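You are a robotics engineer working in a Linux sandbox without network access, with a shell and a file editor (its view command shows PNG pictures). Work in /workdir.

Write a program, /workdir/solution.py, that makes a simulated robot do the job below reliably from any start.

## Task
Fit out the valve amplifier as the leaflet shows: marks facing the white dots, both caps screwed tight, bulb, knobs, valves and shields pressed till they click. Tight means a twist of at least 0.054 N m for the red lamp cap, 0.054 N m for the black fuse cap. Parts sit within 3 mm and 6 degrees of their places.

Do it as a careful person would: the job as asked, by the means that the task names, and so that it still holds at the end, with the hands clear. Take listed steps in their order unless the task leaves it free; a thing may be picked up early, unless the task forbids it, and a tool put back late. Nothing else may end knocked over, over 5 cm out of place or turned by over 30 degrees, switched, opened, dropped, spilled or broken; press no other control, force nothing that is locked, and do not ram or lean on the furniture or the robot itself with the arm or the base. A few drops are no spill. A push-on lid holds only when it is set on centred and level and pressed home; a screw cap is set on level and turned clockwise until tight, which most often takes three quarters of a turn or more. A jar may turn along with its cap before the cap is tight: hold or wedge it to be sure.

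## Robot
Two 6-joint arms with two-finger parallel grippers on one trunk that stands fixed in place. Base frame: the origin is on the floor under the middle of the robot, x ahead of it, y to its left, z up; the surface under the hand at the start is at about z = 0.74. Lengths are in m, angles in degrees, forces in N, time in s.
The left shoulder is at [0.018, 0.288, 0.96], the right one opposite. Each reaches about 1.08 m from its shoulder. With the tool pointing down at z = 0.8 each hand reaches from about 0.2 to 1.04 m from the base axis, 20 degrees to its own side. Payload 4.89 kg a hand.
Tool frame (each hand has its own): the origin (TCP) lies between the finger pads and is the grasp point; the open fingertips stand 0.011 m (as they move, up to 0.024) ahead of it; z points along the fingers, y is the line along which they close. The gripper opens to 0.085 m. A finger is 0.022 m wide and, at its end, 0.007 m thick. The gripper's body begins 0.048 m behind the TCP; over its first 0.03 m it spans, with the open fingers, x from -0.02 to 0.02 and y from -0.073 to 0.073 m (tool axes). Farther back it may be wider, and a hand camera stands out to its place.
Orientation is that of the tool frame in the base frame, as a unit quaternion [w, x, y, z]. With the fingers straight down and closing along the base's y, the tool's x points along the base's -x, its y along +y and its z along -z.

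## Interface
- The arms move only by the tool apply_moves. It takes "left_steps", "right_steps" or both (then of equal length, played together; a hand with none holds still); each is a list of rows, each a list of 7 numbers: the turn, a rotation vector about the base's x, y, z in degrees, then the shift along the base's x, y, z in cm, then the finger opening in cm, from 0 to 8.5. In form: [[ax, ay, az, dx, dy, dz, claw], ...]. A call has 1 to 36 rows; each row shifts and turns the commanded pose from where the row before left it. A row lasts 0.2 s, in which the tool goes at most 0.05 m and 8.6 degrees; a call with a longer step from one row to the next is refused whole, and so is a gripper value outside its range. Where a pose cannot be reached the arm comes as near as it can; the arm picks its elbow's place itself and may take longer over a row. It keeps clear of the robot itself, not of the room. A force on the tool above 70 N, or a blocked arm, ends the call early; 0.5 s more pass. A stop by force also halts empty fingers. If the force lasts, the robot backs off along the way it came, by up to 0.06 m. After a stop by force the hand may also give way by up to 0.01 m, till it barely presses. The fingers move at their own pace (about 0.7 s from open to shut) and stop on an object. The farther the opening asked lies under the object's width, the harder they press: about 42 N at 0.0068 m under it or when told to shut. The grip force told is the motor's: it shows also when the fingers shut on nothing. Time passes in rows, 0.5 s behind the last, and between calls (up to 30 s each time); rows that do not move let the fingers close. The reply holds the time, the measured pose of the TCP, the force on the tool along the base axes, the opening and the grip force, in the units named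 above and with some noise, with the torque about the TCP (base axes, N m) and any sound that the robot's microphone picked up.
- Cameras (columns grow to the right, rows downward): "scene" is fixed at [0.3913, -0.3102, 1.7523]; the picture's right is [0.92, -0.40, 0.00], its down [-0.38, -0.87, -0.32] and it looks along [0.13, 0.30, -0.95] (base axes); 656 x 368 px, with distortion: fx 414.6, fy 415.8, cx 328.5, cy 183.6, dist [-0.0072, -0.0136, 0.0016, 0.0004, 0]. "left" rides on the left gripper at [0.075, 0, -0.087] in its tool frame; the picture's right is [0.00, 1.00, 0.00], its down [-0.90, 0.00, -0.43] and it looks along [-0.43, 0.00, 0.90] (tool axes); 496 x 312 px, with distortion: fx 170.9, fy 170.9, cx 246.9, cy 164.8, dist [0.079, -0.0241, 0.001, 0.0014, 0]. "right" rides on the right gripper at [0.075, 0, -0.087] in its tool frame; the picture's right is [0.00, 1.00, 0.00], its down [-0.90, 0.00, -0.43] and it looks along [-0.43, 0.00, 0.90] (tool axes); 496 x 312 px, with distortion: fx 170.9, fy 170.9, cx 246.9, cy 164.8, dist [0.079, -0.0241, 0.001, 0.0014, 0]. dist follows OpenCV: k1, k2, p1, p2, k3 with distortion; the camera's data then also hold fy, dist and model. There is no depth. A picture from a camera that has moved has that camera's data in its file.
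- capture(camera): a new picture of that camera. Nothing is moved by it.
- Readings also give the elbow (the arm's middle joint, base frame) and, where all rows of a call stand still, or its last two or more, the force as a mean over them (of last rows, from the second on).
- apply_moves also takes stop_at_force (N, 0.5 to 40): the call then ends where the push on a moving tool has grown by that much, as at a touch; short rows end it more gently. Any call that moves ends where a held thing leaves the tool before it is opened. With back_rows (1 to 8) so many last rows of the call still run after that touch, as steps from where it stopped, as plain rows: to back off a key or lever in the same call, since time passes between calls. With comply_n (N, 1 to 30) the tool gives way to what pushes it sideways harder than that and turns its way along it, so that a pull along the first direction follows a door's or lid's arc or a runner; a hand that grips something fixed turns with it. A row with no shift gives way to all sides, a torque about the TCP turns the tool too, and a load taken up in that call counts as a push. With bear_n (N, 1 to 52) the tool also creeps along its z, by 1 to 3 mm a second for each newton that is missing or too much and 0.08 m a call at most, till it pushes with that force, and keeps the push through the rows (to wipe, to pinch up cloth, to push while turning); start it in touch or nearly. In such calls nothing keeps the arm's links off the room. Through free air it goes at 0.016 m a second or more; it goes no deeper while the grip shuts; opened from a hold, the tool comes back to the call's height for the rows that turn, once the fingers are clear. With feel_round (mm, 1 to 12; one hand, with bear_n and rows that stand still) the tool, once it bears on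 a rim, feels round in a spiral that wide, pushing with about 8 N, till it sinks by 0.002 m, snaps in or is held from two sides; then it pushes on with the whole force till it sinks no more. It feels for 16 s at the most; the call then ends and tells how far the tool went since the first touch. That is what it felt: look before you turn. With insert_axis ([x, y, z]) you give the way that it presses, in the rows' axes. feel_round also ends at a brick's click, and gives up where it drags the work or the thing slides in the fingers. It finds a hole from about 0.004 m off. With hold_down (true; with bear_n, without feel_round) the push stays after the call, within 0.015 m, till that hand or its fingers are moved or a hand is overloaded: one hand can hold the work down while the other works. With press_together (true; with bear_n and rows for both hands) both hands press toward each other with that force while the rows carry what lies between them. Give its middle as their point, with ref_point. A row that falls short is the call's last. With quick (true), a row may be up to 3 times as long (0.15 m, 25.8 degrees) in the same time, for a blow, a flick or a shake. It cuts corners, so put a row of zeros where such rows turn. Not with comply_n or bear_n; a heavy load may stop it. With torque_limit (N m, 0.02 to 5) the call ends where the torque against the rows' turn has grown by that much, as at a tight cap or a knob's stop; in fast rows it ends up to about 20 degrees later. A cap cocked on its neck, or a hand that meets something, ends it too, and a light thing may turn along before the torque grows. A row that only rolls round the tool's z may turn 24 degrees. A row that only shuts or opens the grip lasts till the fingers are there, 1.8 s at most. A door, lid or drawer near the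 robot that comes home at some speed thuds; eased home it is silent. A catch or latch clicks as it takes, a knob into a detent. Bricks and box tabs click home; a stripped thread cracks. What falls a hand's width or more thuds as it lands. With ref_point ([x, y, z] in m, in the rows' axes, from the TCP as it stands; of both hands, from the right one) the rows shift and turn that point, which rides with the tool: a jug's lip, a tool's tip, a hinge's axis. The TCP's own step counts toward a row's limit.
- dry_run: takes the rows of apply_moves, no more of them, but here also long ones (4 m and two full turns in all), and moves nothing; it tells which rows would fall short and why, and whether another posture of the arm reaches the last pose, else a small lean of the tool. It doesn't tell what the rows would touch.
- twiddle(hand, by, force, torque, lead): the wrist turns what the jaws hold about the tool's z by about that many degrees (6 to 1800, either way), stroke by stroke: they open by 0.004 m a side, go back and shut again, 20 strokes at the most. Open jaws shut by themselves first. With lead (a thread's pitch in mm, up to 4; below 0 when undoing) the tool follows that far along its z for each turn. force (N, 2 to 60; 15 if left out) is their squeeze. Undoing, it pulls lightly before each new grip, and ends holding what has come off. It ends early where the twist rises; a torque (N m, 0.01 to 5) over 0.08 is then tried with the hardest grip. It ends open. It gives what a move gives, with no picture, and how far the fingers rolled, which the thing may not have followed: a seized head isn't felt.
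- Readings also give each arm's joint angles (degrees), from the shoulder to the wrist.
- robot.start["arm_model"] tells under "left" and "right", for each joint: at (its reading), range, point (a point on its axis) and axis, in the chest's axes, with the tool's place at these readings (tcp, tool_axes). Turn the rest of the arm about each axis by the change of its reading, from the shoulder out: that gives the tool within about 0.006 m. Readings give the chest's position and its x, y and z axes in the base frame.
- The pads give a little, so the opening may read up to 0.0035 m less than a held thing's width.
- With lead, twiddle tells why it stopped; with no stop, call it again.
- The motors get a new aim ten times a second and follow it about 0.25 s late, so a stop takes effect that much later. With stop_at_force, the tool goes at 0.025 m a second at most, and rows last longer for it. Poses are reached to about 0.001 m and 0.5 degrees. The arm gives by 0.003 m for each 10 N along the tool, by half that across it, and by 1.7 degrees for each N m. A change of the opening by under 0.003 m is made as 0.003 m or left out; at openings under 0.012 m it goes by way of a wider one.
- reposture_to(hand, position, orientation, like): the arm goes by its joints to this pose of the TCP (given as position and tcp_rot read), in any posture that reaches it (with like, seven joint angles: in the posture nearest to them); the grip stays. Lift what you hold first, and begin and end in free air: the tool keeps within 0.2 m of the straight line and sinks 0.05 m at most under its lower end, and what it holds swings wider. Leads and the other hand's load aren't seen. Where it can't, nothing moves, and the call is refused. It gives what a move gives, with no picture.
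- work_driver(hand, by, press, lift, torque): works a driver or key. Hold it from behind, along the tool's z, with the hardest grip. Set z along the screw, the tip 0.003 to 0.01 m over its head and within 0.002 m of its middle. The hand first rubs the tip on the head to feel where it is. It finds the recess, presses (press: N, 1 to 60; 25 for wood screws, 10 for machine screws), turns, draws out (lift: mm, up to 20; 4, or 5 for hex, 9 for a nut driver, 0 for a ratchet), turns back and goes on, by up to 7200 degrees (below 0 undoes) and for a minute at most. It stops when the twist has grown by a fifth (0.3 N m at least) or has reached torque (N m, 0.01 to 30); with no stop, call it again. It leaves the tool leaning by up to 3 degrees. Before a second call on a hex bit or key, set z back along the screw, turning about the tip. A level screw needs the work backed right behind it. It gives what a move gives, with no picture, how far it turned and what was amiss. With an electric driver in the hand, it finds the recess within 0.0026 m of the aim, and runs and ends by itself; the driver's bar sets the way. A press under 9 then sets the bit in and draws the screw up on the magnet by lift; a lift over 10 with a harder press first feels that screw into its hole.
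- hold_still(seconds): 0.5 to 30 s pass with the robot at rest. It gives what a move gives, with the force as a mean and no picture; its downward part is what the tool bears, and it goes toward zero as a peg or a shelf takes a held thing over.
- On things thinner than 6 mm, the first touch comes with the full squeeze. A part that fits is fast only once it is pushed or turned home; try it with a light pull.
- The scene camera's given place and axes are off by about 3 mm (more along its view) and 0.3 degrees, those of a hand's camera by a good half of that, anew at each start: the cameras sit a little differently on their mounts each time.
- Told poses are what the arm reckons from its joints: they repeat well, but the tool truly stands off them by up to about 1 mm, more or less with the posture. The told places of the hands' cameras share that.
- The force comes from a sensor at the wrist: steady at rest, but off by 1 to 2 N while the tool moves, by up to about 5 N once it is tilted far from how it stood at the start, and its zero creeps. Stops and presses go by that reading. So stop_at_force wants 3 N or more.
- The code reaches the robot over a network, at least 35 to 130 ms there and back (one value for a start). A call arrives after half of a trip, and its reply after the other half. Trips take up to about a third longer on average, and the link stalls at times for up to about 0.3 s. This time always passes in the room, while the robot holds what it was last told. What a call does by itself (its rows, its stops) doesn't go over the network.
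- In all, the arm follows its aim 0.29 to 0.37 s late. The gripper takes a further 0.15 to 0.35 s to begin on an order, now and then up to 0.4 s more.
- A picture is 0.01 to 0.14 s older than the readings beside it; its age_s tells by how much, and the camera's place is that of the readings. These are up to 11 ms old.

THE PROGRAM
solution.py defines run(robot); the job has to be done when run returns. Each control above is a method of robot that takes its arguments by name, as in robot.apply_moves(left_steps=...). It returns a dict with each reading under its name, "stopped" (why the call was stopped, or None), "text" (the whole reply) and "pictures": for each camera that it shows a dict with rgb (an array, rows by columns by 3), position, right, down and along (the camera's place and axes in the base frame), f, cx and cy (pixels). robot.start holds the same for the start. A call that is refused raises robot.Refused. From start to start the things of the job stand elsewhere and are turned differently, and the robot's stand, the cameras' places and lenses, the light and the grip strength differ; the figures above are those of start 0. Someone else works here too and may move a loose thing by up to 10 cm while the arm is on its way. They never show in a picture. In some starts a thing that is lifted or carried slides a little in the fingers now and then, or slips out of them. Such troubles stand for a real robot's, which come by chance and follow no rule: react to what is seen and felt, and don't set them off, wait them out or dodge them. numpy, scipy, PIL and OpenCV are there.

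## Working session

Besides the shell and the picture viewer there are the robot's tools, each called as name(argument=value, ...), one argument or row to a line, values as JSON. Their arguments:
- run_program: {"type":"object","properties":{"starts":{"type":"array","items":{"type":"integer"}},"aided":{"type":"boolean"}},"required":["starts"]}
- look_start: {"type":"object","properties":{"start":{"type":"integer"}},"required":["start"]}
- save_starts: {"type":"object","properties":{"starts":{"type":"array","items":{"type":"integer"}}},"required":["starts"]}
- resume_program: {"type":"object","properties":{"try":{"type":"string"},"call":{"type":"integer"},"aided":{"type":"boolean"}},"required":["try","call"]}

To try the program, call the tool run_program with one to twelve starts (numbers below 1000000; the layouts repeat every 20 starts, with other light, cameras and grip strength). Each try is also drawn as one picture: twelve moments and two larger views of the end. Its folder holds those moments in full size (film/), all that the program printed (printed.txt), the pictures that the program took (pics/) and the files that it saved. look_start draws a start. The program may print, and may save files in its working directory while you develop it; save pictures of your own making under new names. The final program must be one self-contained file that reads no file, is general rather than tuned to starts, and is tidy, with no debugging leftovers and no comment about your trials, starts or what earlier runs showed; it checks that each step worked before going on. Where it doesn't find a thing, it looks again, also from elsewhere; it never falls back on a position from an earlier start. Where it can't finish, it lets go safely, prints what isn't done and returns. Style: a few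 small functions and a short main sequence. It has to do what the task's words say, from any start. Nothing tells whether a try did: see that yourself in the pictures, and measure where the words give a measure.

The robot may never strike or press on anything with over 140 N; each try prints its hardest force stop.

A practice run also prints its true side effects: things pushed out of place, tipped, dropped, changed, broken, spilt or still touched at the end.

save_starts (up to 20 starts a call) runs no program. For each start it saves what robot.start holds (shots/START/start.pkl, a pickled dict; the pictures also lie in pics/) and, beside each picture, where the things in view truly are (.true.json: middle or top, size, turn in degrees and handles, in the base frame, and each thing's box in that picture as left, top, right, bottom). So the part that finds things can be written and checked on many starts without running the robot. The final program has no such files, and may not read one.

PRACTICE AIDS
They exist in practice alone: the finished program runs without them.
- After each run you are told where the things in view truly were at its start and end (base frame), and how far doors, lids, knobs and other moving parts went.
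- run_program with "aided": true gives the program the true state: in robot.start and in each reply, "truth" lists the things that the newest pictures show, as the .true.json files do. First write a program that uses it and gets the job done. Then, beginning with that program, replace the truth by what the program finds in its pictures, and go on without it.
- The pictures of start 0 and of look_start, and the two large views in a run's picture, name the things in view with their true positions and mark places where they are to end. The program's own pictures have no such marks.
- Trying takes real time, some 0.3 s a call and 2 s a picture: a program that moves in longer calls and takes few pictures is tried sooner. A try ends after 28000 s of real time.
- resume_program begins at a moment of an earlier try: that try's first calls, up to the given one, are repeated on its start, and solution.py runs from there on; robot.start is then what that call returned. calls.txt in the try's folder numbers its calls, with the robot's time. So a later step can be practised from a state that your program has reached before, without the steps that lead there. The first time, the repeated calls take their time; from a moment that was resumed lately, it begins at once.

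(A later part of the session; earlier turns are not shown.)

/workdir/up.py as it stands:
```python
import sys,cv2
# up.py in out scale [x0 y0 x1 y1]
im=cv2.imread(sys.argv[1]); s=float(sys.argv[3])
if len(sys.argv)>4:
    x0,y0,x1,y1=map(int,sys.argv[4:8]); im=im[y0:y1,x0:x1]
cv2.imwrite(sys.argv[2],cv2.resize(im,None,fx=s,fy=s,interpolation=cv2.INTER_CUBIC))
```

View /workdir/v/m0.png

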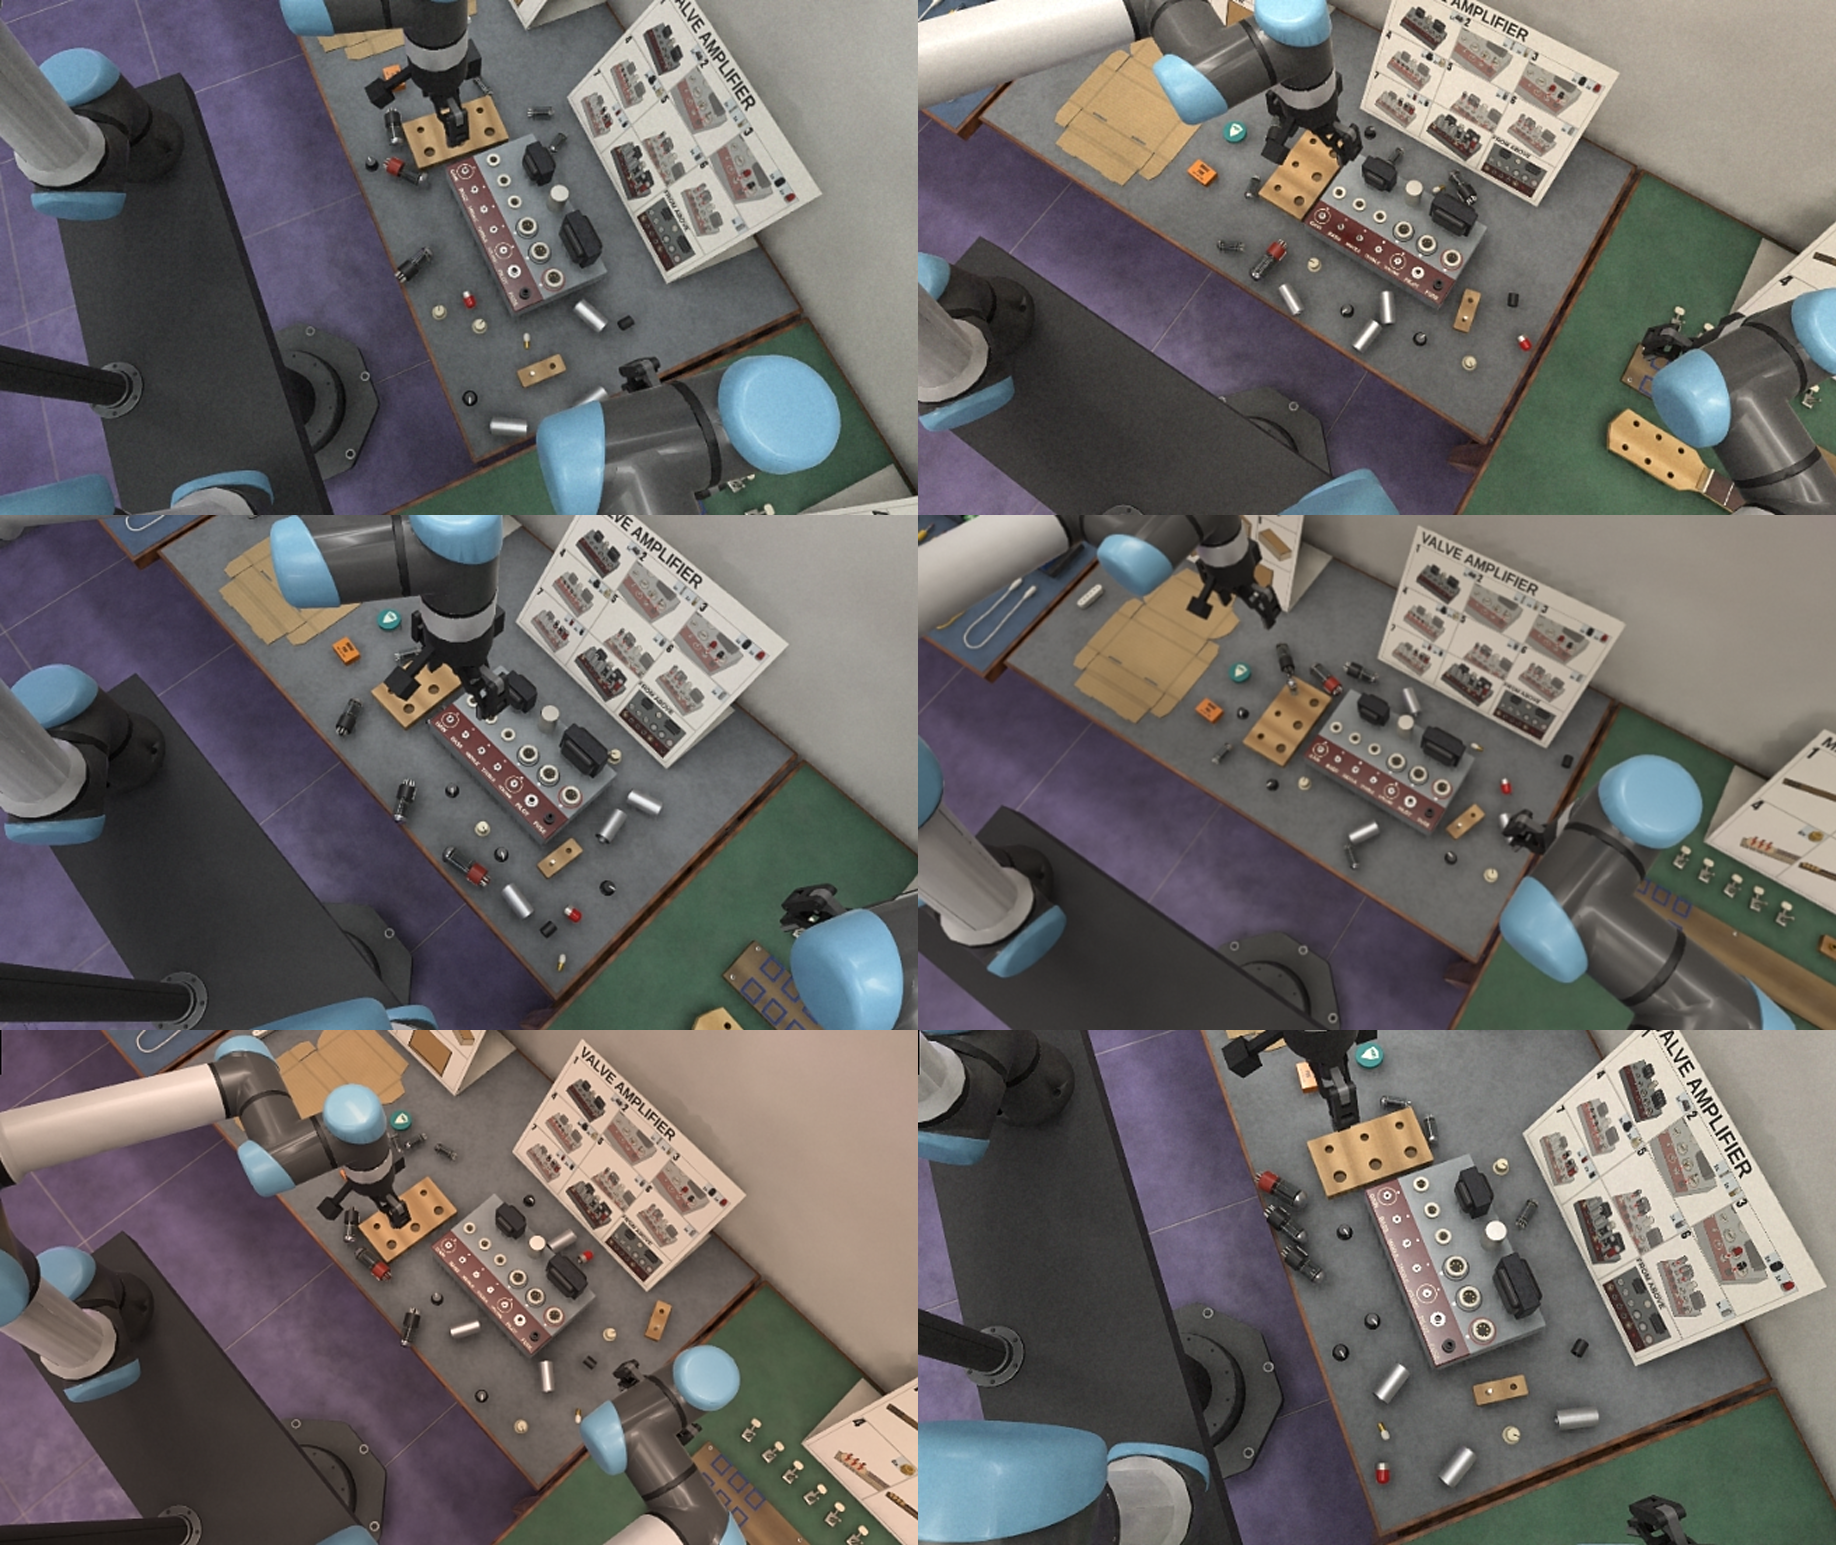

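View /workdir/v/m6.png

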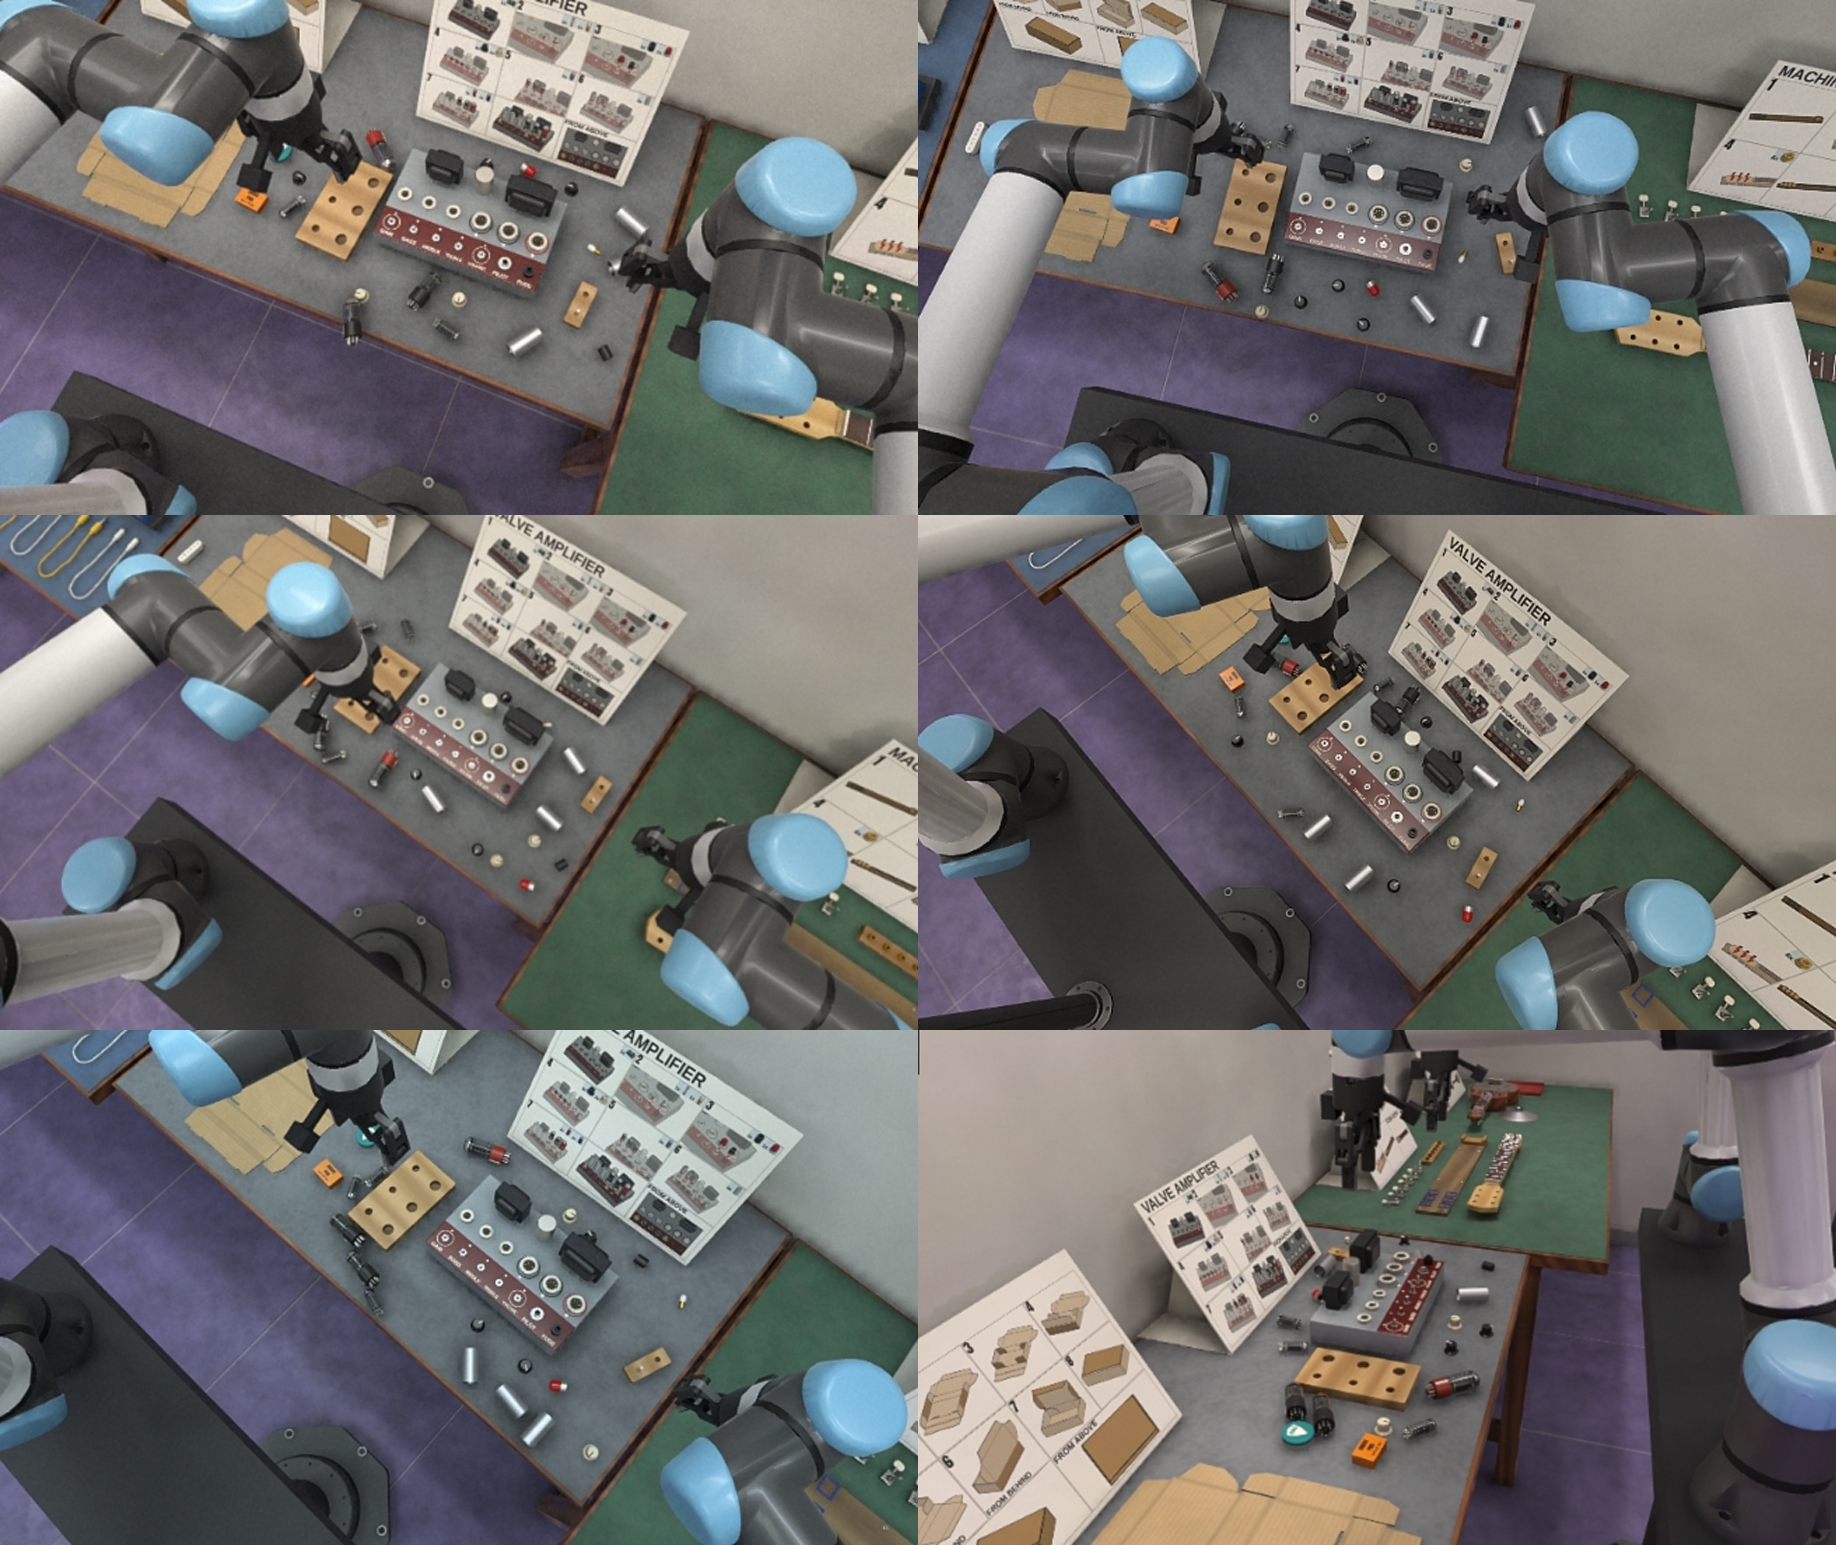

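View /workdir/v/m12.png

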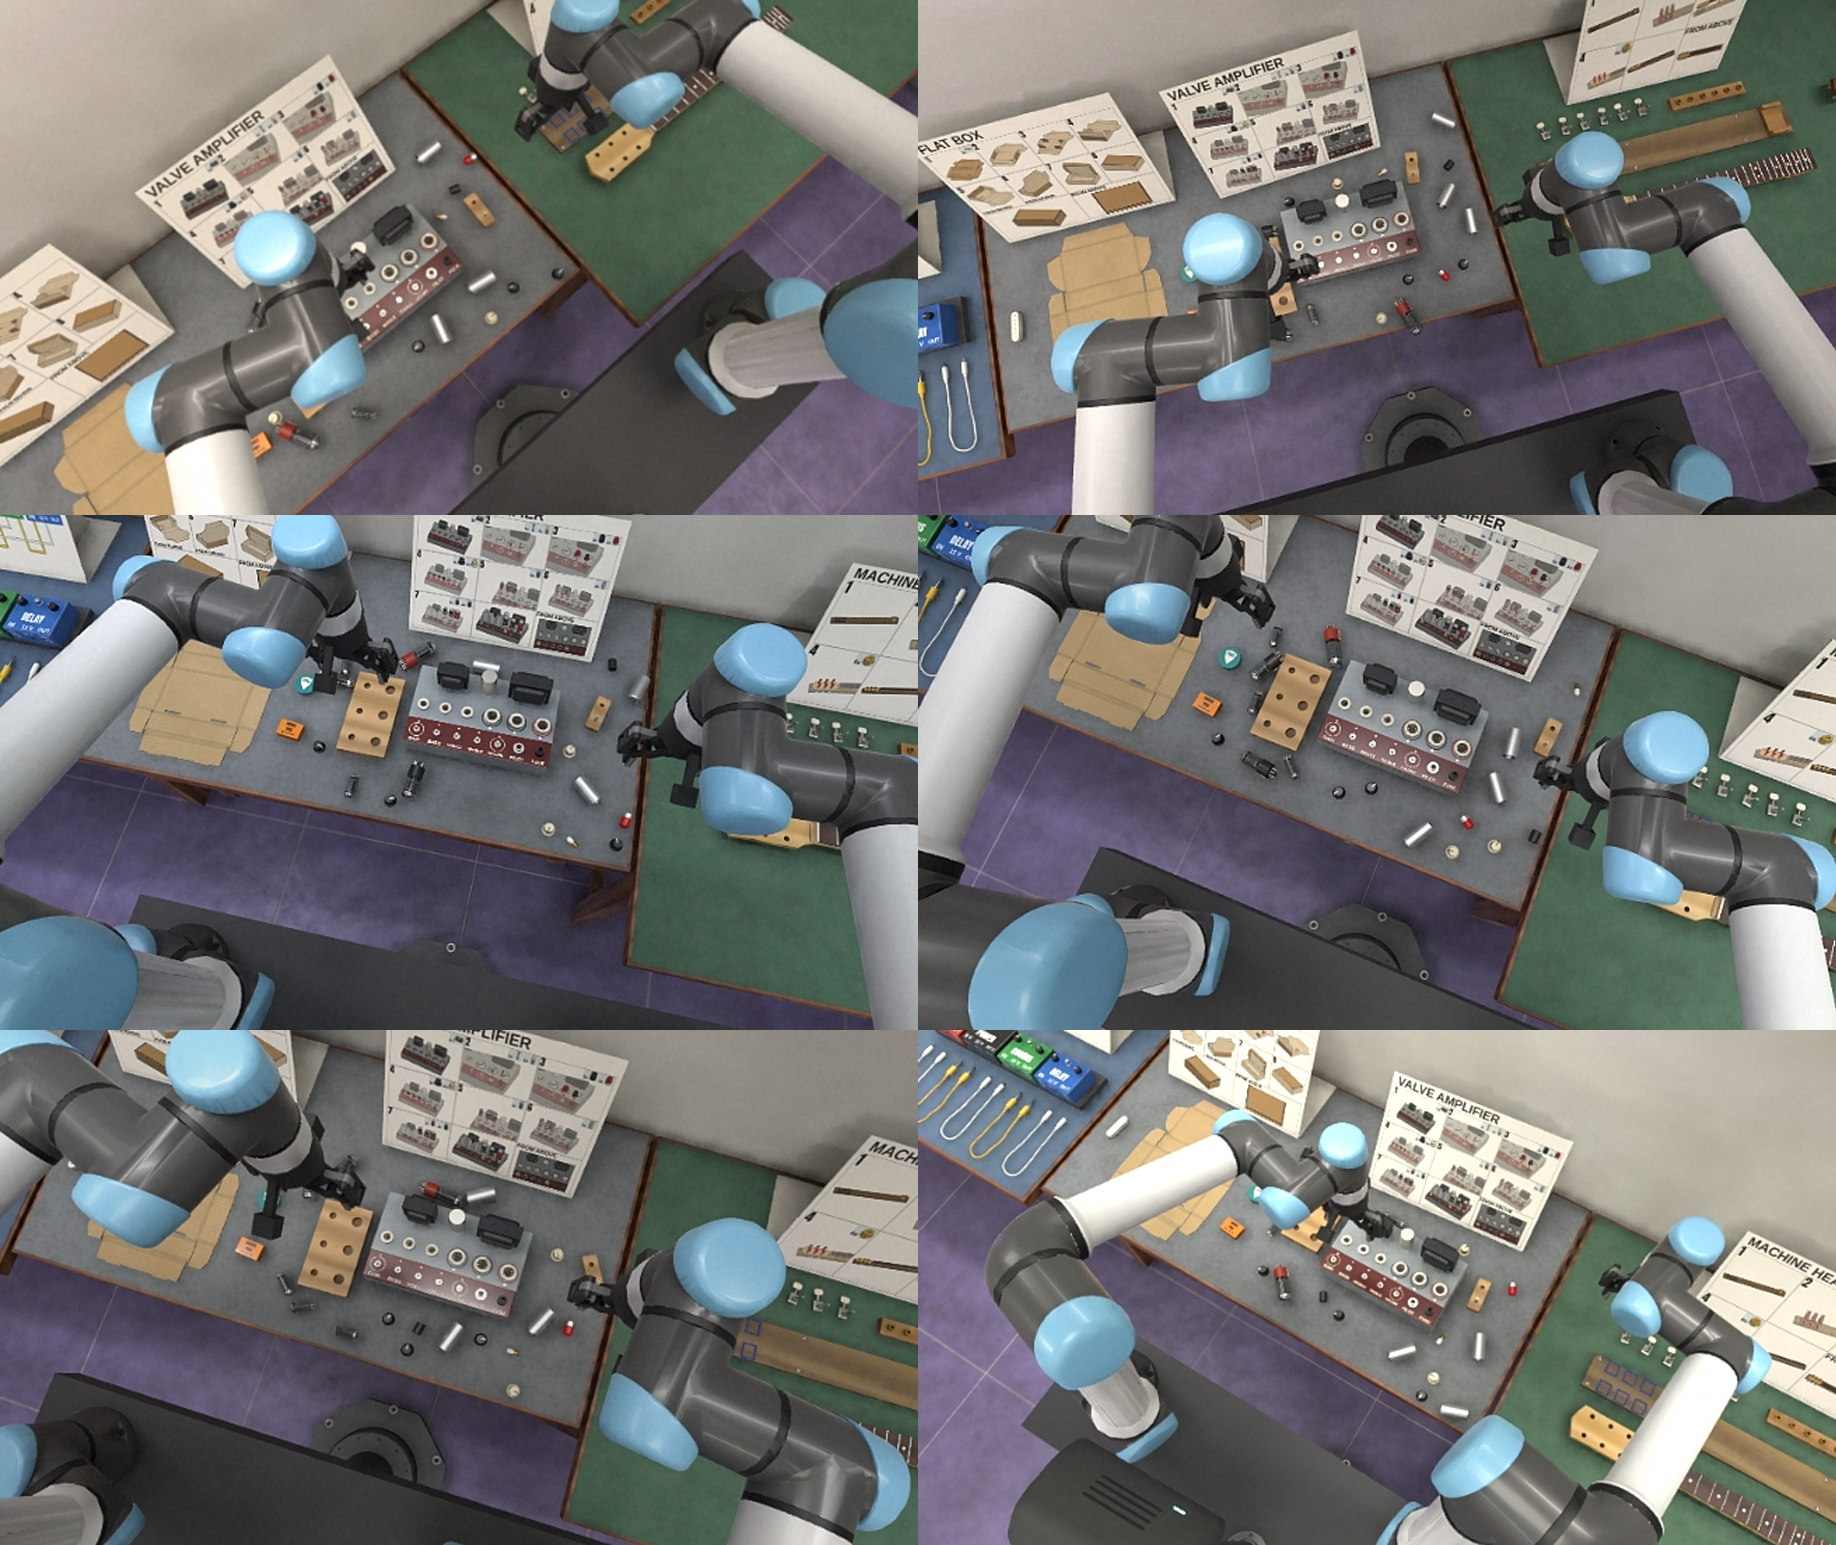

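```bash
cd /workdir; cat > solution.py <<'E'
import numpy as np, os, sys, pickle
from scipy.spatial.transform import Rotation as Rot
DOWN=np.diag([-1.,1,-1])
def rz(a): return Rot.from_euler('z',a,degrees=True).as_matrix()
def ry(a): return Rot.from_euler('y',a,degrees=True).as_matrix()
def rx(a): return Rot.from_euler('x',a,degrees=True).as_matrix()
class B:
    def __init__(s,r):
        s.r=r; s.last=r.start
    def pose(s,h):
        q=s.last[h+'_tcp_rot']
        return np.array(s.last[h+'_position']),Rot.from_quat([*q[1:],q[0]]).as_matrix()
    def move(s,h,p,R,w=8.5,**k):
        p0,R0=s.pose(h)
        rv=Rot.from_matrix(R@R0.T).as_rotvec(degrees=True); d=(np.array(p)-p0)*100
        n=int(max(1,np.ceil(np.linalg.norm(rv)/8),np.ceil(np.linalg.norm(d)/4)))
        s.last=s.r.apply_moves(**{h+'_steps':[[*(rv/n),*(d/n),w]]*n},**k)
        print(np.round(s.pose(h)[0]-p,4),s.last['stopped'],list(s.last['pictures']))
    def cap(s,h):
        x=s.r.capture(camera=h); return x
def run(robot):
    print(os.getcwd(),os.listdir('.'),os.path.exists('/workdir/up.py'),sys.version)
    print([a for a in dir(robot) if not a.startswith('_')])
    print(robot.start.get('truth'))
    b=B(robot)
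    b.move('left',[0.62,0.0,0.95],DOWN)
    print(b.last['text'])
    x=b.cap('left'); print(x.keys(), x['text'])
    # leaflet
    for y,z in ((0.1,1.02),(-0.1,1.02),(-0.1,0.92),(0.1,0.92)):
        b.move('left',[0.80+(z-0.92)*0.4,y,z],ry(-20)@DOWN)
        b.cap('left')
    b.move('left',[0.62,0.0,0.95],DOWN)
    for y in (0.1,0.0,-0.1):
        b.move('left',[0.62,y,0.86],ry(15)@DOWN); b.cap('left')
    b.move('left',[0.5,0.0,0.9],DOWN)
    for x,y in ((0.57,-0.22),(0.48,-0.1),(0.44,0.02),(0.5,0.22)):
        b.move('left',[x+0.02,y,0.80],DOWN); b.cap('left')
        b.move('left',[x+0.02,y,0.86],DOWN)
E
```

```text
(no output)
```

run_program(
  starts=[0],
  aided=true,
)

```text
start 0: the program ran to its end; ended at 28 s after 30 calls; force stops 0; side effects: none; picture: runs/003_start0/film.png
truly, at the start (base frame, m): mains fuse middle [0.547, -0.242, 0.761], turned -92.0 degrees; small valve middle [0.788, 0.139, 0.75], turned -149.0 degrees; valve shield middle [0.475, -0.303, 0.755], turned 75.0 degrees; small valve middle [0.708, 0.316, 0.75], turned 100.0 degrees; valve shield middle [0.686, -0.191, 0.755], turned 36.0 degrees; small valve middle [0.789, 0.214, 0.75], turned -21.0 degrees; valve shield middle [0.617, -0.321, 0.755], turned 116.0 degrees; power valve middle [0.507, 0.294, 0.755], turned -26.0 degrees; power valve middle [0.44, 0.018, 0.756], turned 106.0 degrees; rectifier valve middle [0.494, 0.195, 0.756], turned -141.0 degrees; cream amplifier knob middle [0.447, -0.078, 0.749], turned -25.0 degrees; black amplifier knob middle [0.646, 0.338, 0.749], turned -120.0 degrees; black amplifier knob middle [0.437, -0.235, 0.749], turned 157.0 degrees; black amplifier knob middle [0.44, 0.243, 0.749], turned 11.0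 degrees; cream amplifier knob middle [0.502, -0.129, 0.749], turned -63.0 degrees; pilot bulb middle [0.567, -0.186, 0.745], turned 166.0 degrees
truly, at the end (base frame, m): small valve middle [0.788, 0.139, 0.75], turned -149.0 degrees; valve shield middle [0.475, -0.303, 0.755], turned 75.0 degrees; small valve middle [0.708, 0.316, 0.75], turned 100.0 degrees; valve shield middle [0.686, -0.191, 0.755], turned 36.0 degrees; small valve middle [0.789, 0.214, 0.75], turned -21.0 degrees; valve shield middle [0.617, -0.321, 0.755], turned 116.0 degrees; power valve middle [0.507, 0.294, 0.755], turned -26.0 degrees; power valve middle [0.44, 0.018, 0.756], turned 106.0 degrees; rectifier valve middle [0.494, 0.195, 0.756], turned -141.0 degrees; cream amplifier knob middle [0.447, -0.078, 0.749], turned -25.0 degrees; black amplifier knob middle [0.646, 0.338, 0.749], turned -120.0 degrees; black amplifier knob middle [0.437, -0.235, 0.749], turned 157.0 degrees; black amplifier knob middle [0.44, 0.243, 0.749], turned 11.0 degrees; cream amplifier knob middle [0.502, -0.129, 0.749], turned -63.0 degrees; pilot bulb middle [0.567, -0.186, 0.745], turned 166.0 degrees; red lamp cap middle [0.503, -0.08, 0.75], turned 0.0 degrees
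0.494, 0.195, 0.756], 'size': [0.033, 0.033, 0.093], 'yaw': -141.0, 'tilt': 90, 'foot_top_z': [0.737, 0.776]}, {'name': 'cream amplifier knob', 'centre': [0.447, -0.078, 0.749], 'size': [0.026, 0.026, 0.018], 'yaw': -25.0, 'tilt': 0, 'foot_top_z': [0.74, 0.758]}, {'name': 'black amplifier knob', 'centre': [0.646, 0.338, 0.749], 'size': [0.026, 0.026, 0.018], 'yaw': -120.0, 'tilt': 0, 'foot_top_z': [0.74, 0.758]}, {'name': 'black amplifier knob', 'centre': [0.437, -0.235, 0.749], 'size': [0.026, 0.026, 0.018], 'yaw': 157.0, 'tilt': 0, 'foot_top_z': [0.74, 0.758]}, {'name': 'black amplifier knob', 'centre': [0.44, 0.243, 0.749], 'size': [0.026, 0.026, 0.018], 'yaw': 11.0, 'tilt': 0, 'foot_top_z': [0.74, 0.758]}, {'name': 'cream amplifier knob', 'centre': [0.502, -0.129, 0.749], 'size': [0.026, 0.026, 0.018], 'yaw': -63.0, 'tilt': 0, 'foot_top_z': [0.74, 0.758]}, {'name': 'pilot bulb', 'centre': [0.567, -0.186, 0.745], 'size': [0.011, 0.011, 0.027], 'yaw': 166.0, 'tilt': 87, 'foot_top_z': [0.738, 0.752]}]
[-0.0003 -0.0007 -0.0002] None []
time: 1.6
left_position: [0.6197, -0.0007, 0.9498]
left_tcp_rot: [0.0, -0.001, 1.0, 0.001]
left_wrist_force: [-0.5, 0.1, 0.3]
left_wrist_torque: [-0.05, -0.07, 0.0]
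left_gripper_width: 0.085
left_grip_force: 0.1
left_joint angles: [25.9, 31.0, 0.0, 78.8, 109.7, 90.1, 26.0]
left_elbow: [0.2541, 0.318, 1.324]
right_position: [0.5939, -0.3717, 1.0716]
right_tcp_rot: [0.001, -0.001, 1.0, -0.002]
right_wrist_force: [-0.1, -0.2, 0.5]
right_wrist_torque: [0.03, -0.02, 0.0]
right_gripper_width: 0.085
right_grip_force: 0.0
right_joint angles: [-9.2, 4.5, 0.0, 95.8, 100.4, 90.2, -9.3]
right_elbow: [0.0939, -0.4179, 1.384]
left joints allow a turn about the tool's z of: [200.0, -150.0]
chest position: [-0.0001, -0.0001, 0.9599]
chest axes: [[1.0, -0.0001, 0.0001], [0.0001, 1.0, -0.0001], [-0.0001, 0.0001, 1.0]]
dict_keys(['stopped', 'text', 'taken', 'truth', 'pictures']) taken
[0.0008 0.0009 0.0006] None []
[-0.0004  0.     -0.0006] None []
[ 0.0003 -0.0004  0.0001] None []
[ 0.0006 -0.0002 -0.0002] None []
[-0.0009  0.0005 -0.0005] None []
[ 0.0004 -0.0003  0.0004] None []
[ 0.0002  0.0006 -0.0003] None []
[-0.0002 -0.0004  0.0004] None []
[-0.0005  0.0005 -0.0003] None []
[-0.0006 -0.0001  0.0005] None []
[ 0.0006  0.0002 -0.0008] None []
[ 0.     -0.0003  0.0006] None []
[0.0002 0.0002 0.0005] None []
[ 0.0001  0.0005 -0.0002] None []
[ 0.0002 -0.0006 -0.0001] None []
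[0.0005 0.0007 0.    ] None []
[-0.0001 -0.0008  0.0003] None []
```

```bash
cd /workdir; ls -R runs/003_start0; head -c 700 runs/003_start0/printed.txt; cat runs/003_start0/calls.txt | cut -c1-200 | head
```

```text
runs/003_start0:
calls.txt
film
film.png
pics
printed.txt
solution.py

runs/003_start0/film:
00_0s.png
01_6s.png
02_6s.png
03_11s.png
04_11s.png
05_17s.png
06_17s.png
07_23s.png
08_23s.png
09_28s.png
10_28s.png
11_28s.png

runs/003_start0/pics:
000_left.json
000_left.png
000_right.json
000_right.png
000_scene.json
000_scene.png
002_left.json
002_left.png
004_left.json
004_left.png
007_left.json
007_left.png
009_left.json
009_left.png
011_left.json
011_left.png
015_left.json
015_left.png
017_left.json
017_left.png
019_left.json
019_left.png
023_left.json
023_left.png
026_left.json
026_left.png
030_left.json
030_left.png
033_left.json
033_left.png
/workdir/runs/003_start0 ['.link', 'solution.py', 'printed.txt', 'pics'] True 3.13.15 (main, Aug  5 2026, 12:25:43) [GCC 15.3.0]
['Refused', 'start']
[{'name': 'mains fuse', 'centre': [0.547, -0.242, 0.761], 'size': [0.006, 0.006, 0.032], 'yaw': -92.0, 'tilt': 0, 'foot_top_z': [0.745, 0.777]}, {'name': 'small valve', 'centre': [0.788, 0.139, 0.75], 'size': [0.021, 0.021, 0.053], 'yaw': -149.0, 'tilt': 90, 'foot_top_z': [0.74, 0.761]}, {'name': 'valve shield', 'centre': [0.475, -0.303, 0.755], 'size': [0.029, 0.029, 0.059], 'yaw': 75.0, 'tilt': 90, 'foot_top_z': [0.74, 0.769]}, {'name': 'small valve', 'centre': [0.708, 0.316, 0.75], 'size': [0.021, 0.021, 0.053], 'yaw': 100.0, 'tilt': 90, 'fo1 1.6 s apply_moves
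2 1.7 s capture
3 3.8 s apply_moves
4 3.8 s capture
5 5.7 s apply_moves
6 5.7 s capture
7 7.1 s apply_moves
8 7.2 s capture
9 9.1 s apply_moves
10 9.2 s capture
```

View /workdir/runs/003_start0/film.png

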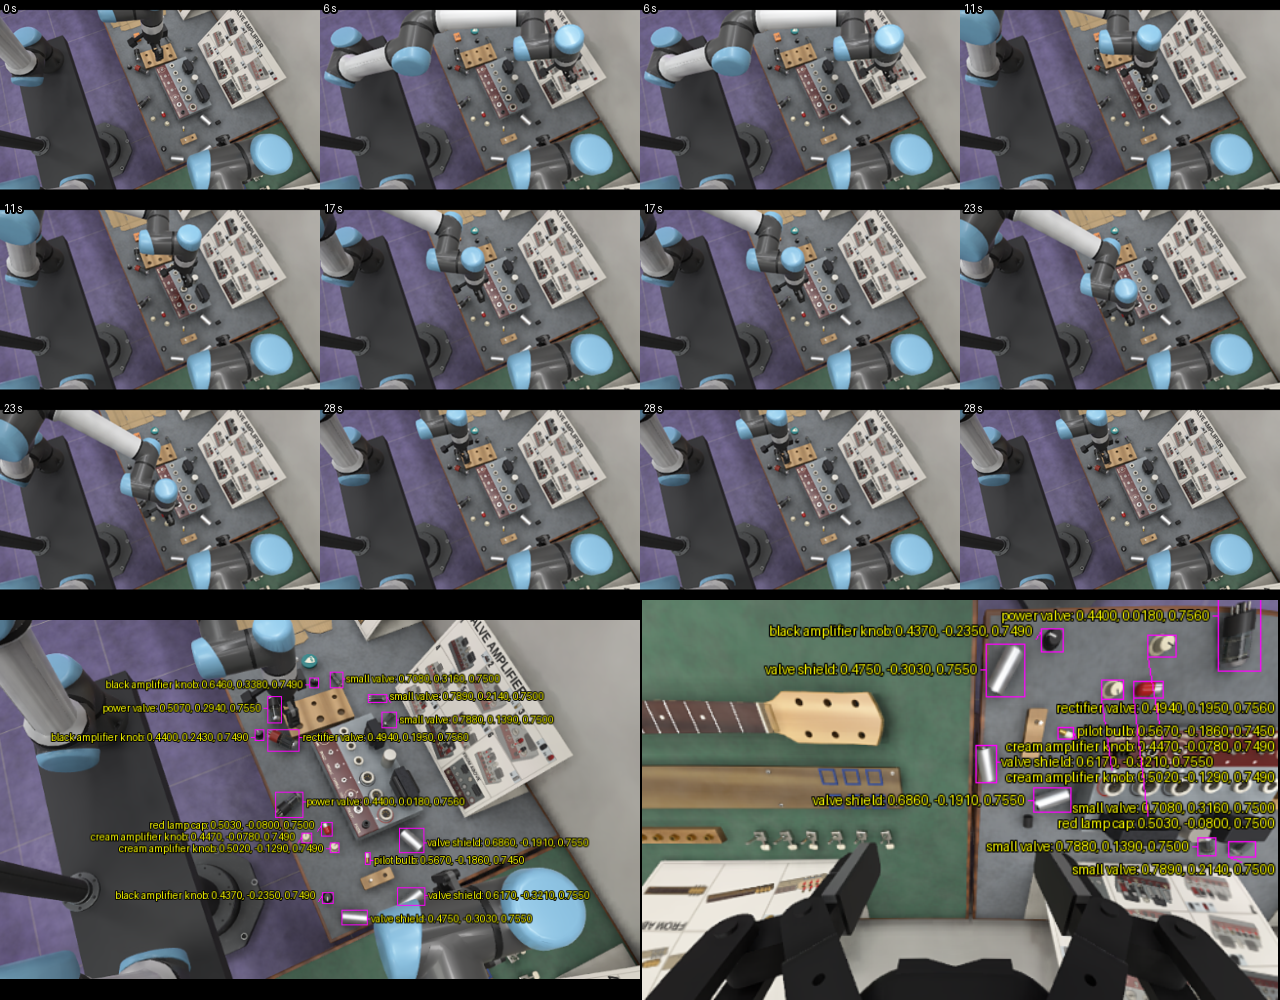

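```bash
cd /workdir; cat > mont.py <<'E'
import sys,cv2,numpy as np
# mont.py out scale cols rot180 files...
out,s,cols,rot=sys.argv[1],float(sys.argv[2]),int(sys.argv[3]),int(sys.argv[4])
ims=[]
for f in sys.argv[5:]:
    im=cv2.imread(f)
    if rot: im=im[::-1,::-1]
    im=cv2.resize(im,None,fx=s,fy=s,interpolation=cv2.INTER_CUBIC)
    cv2.putText(im,f.split('/')[-1],(4,14),0,0.5,(0,255,255),1)
    ims.append(im)
H=max(i.shape[0] for i in ims);W=max(i.shape[1] for i in ims)
ims=[cv2.copyMakeBorder(i,0,H-i.shape[0],0,W-i.shape[1],0) for i in ims]
while len(ims)%cols: ims.append(ims[0]*0)
cv2.imwrite(out,np.vstack([np.hstack(ims[j:j+cols]) for j in range(0,len(ims),cols)]))
E
P=runs/003_start0/pics; python3 mont.py v/a.png 2 2 1 $P/004_left.png $P/007_left.png $P/011_left.png $P/009_left.png;  python3 mont.py v/b.png 2 2 1 $P/015_left.png $P/017_left.png $P/019_left.png $P/002_left.png; python3 mont.py v/c.png 2 2 0 $P/023_left.png $P/026_left.png $P/030_left.png $P/033_left.png
```

```text
(no output)
```

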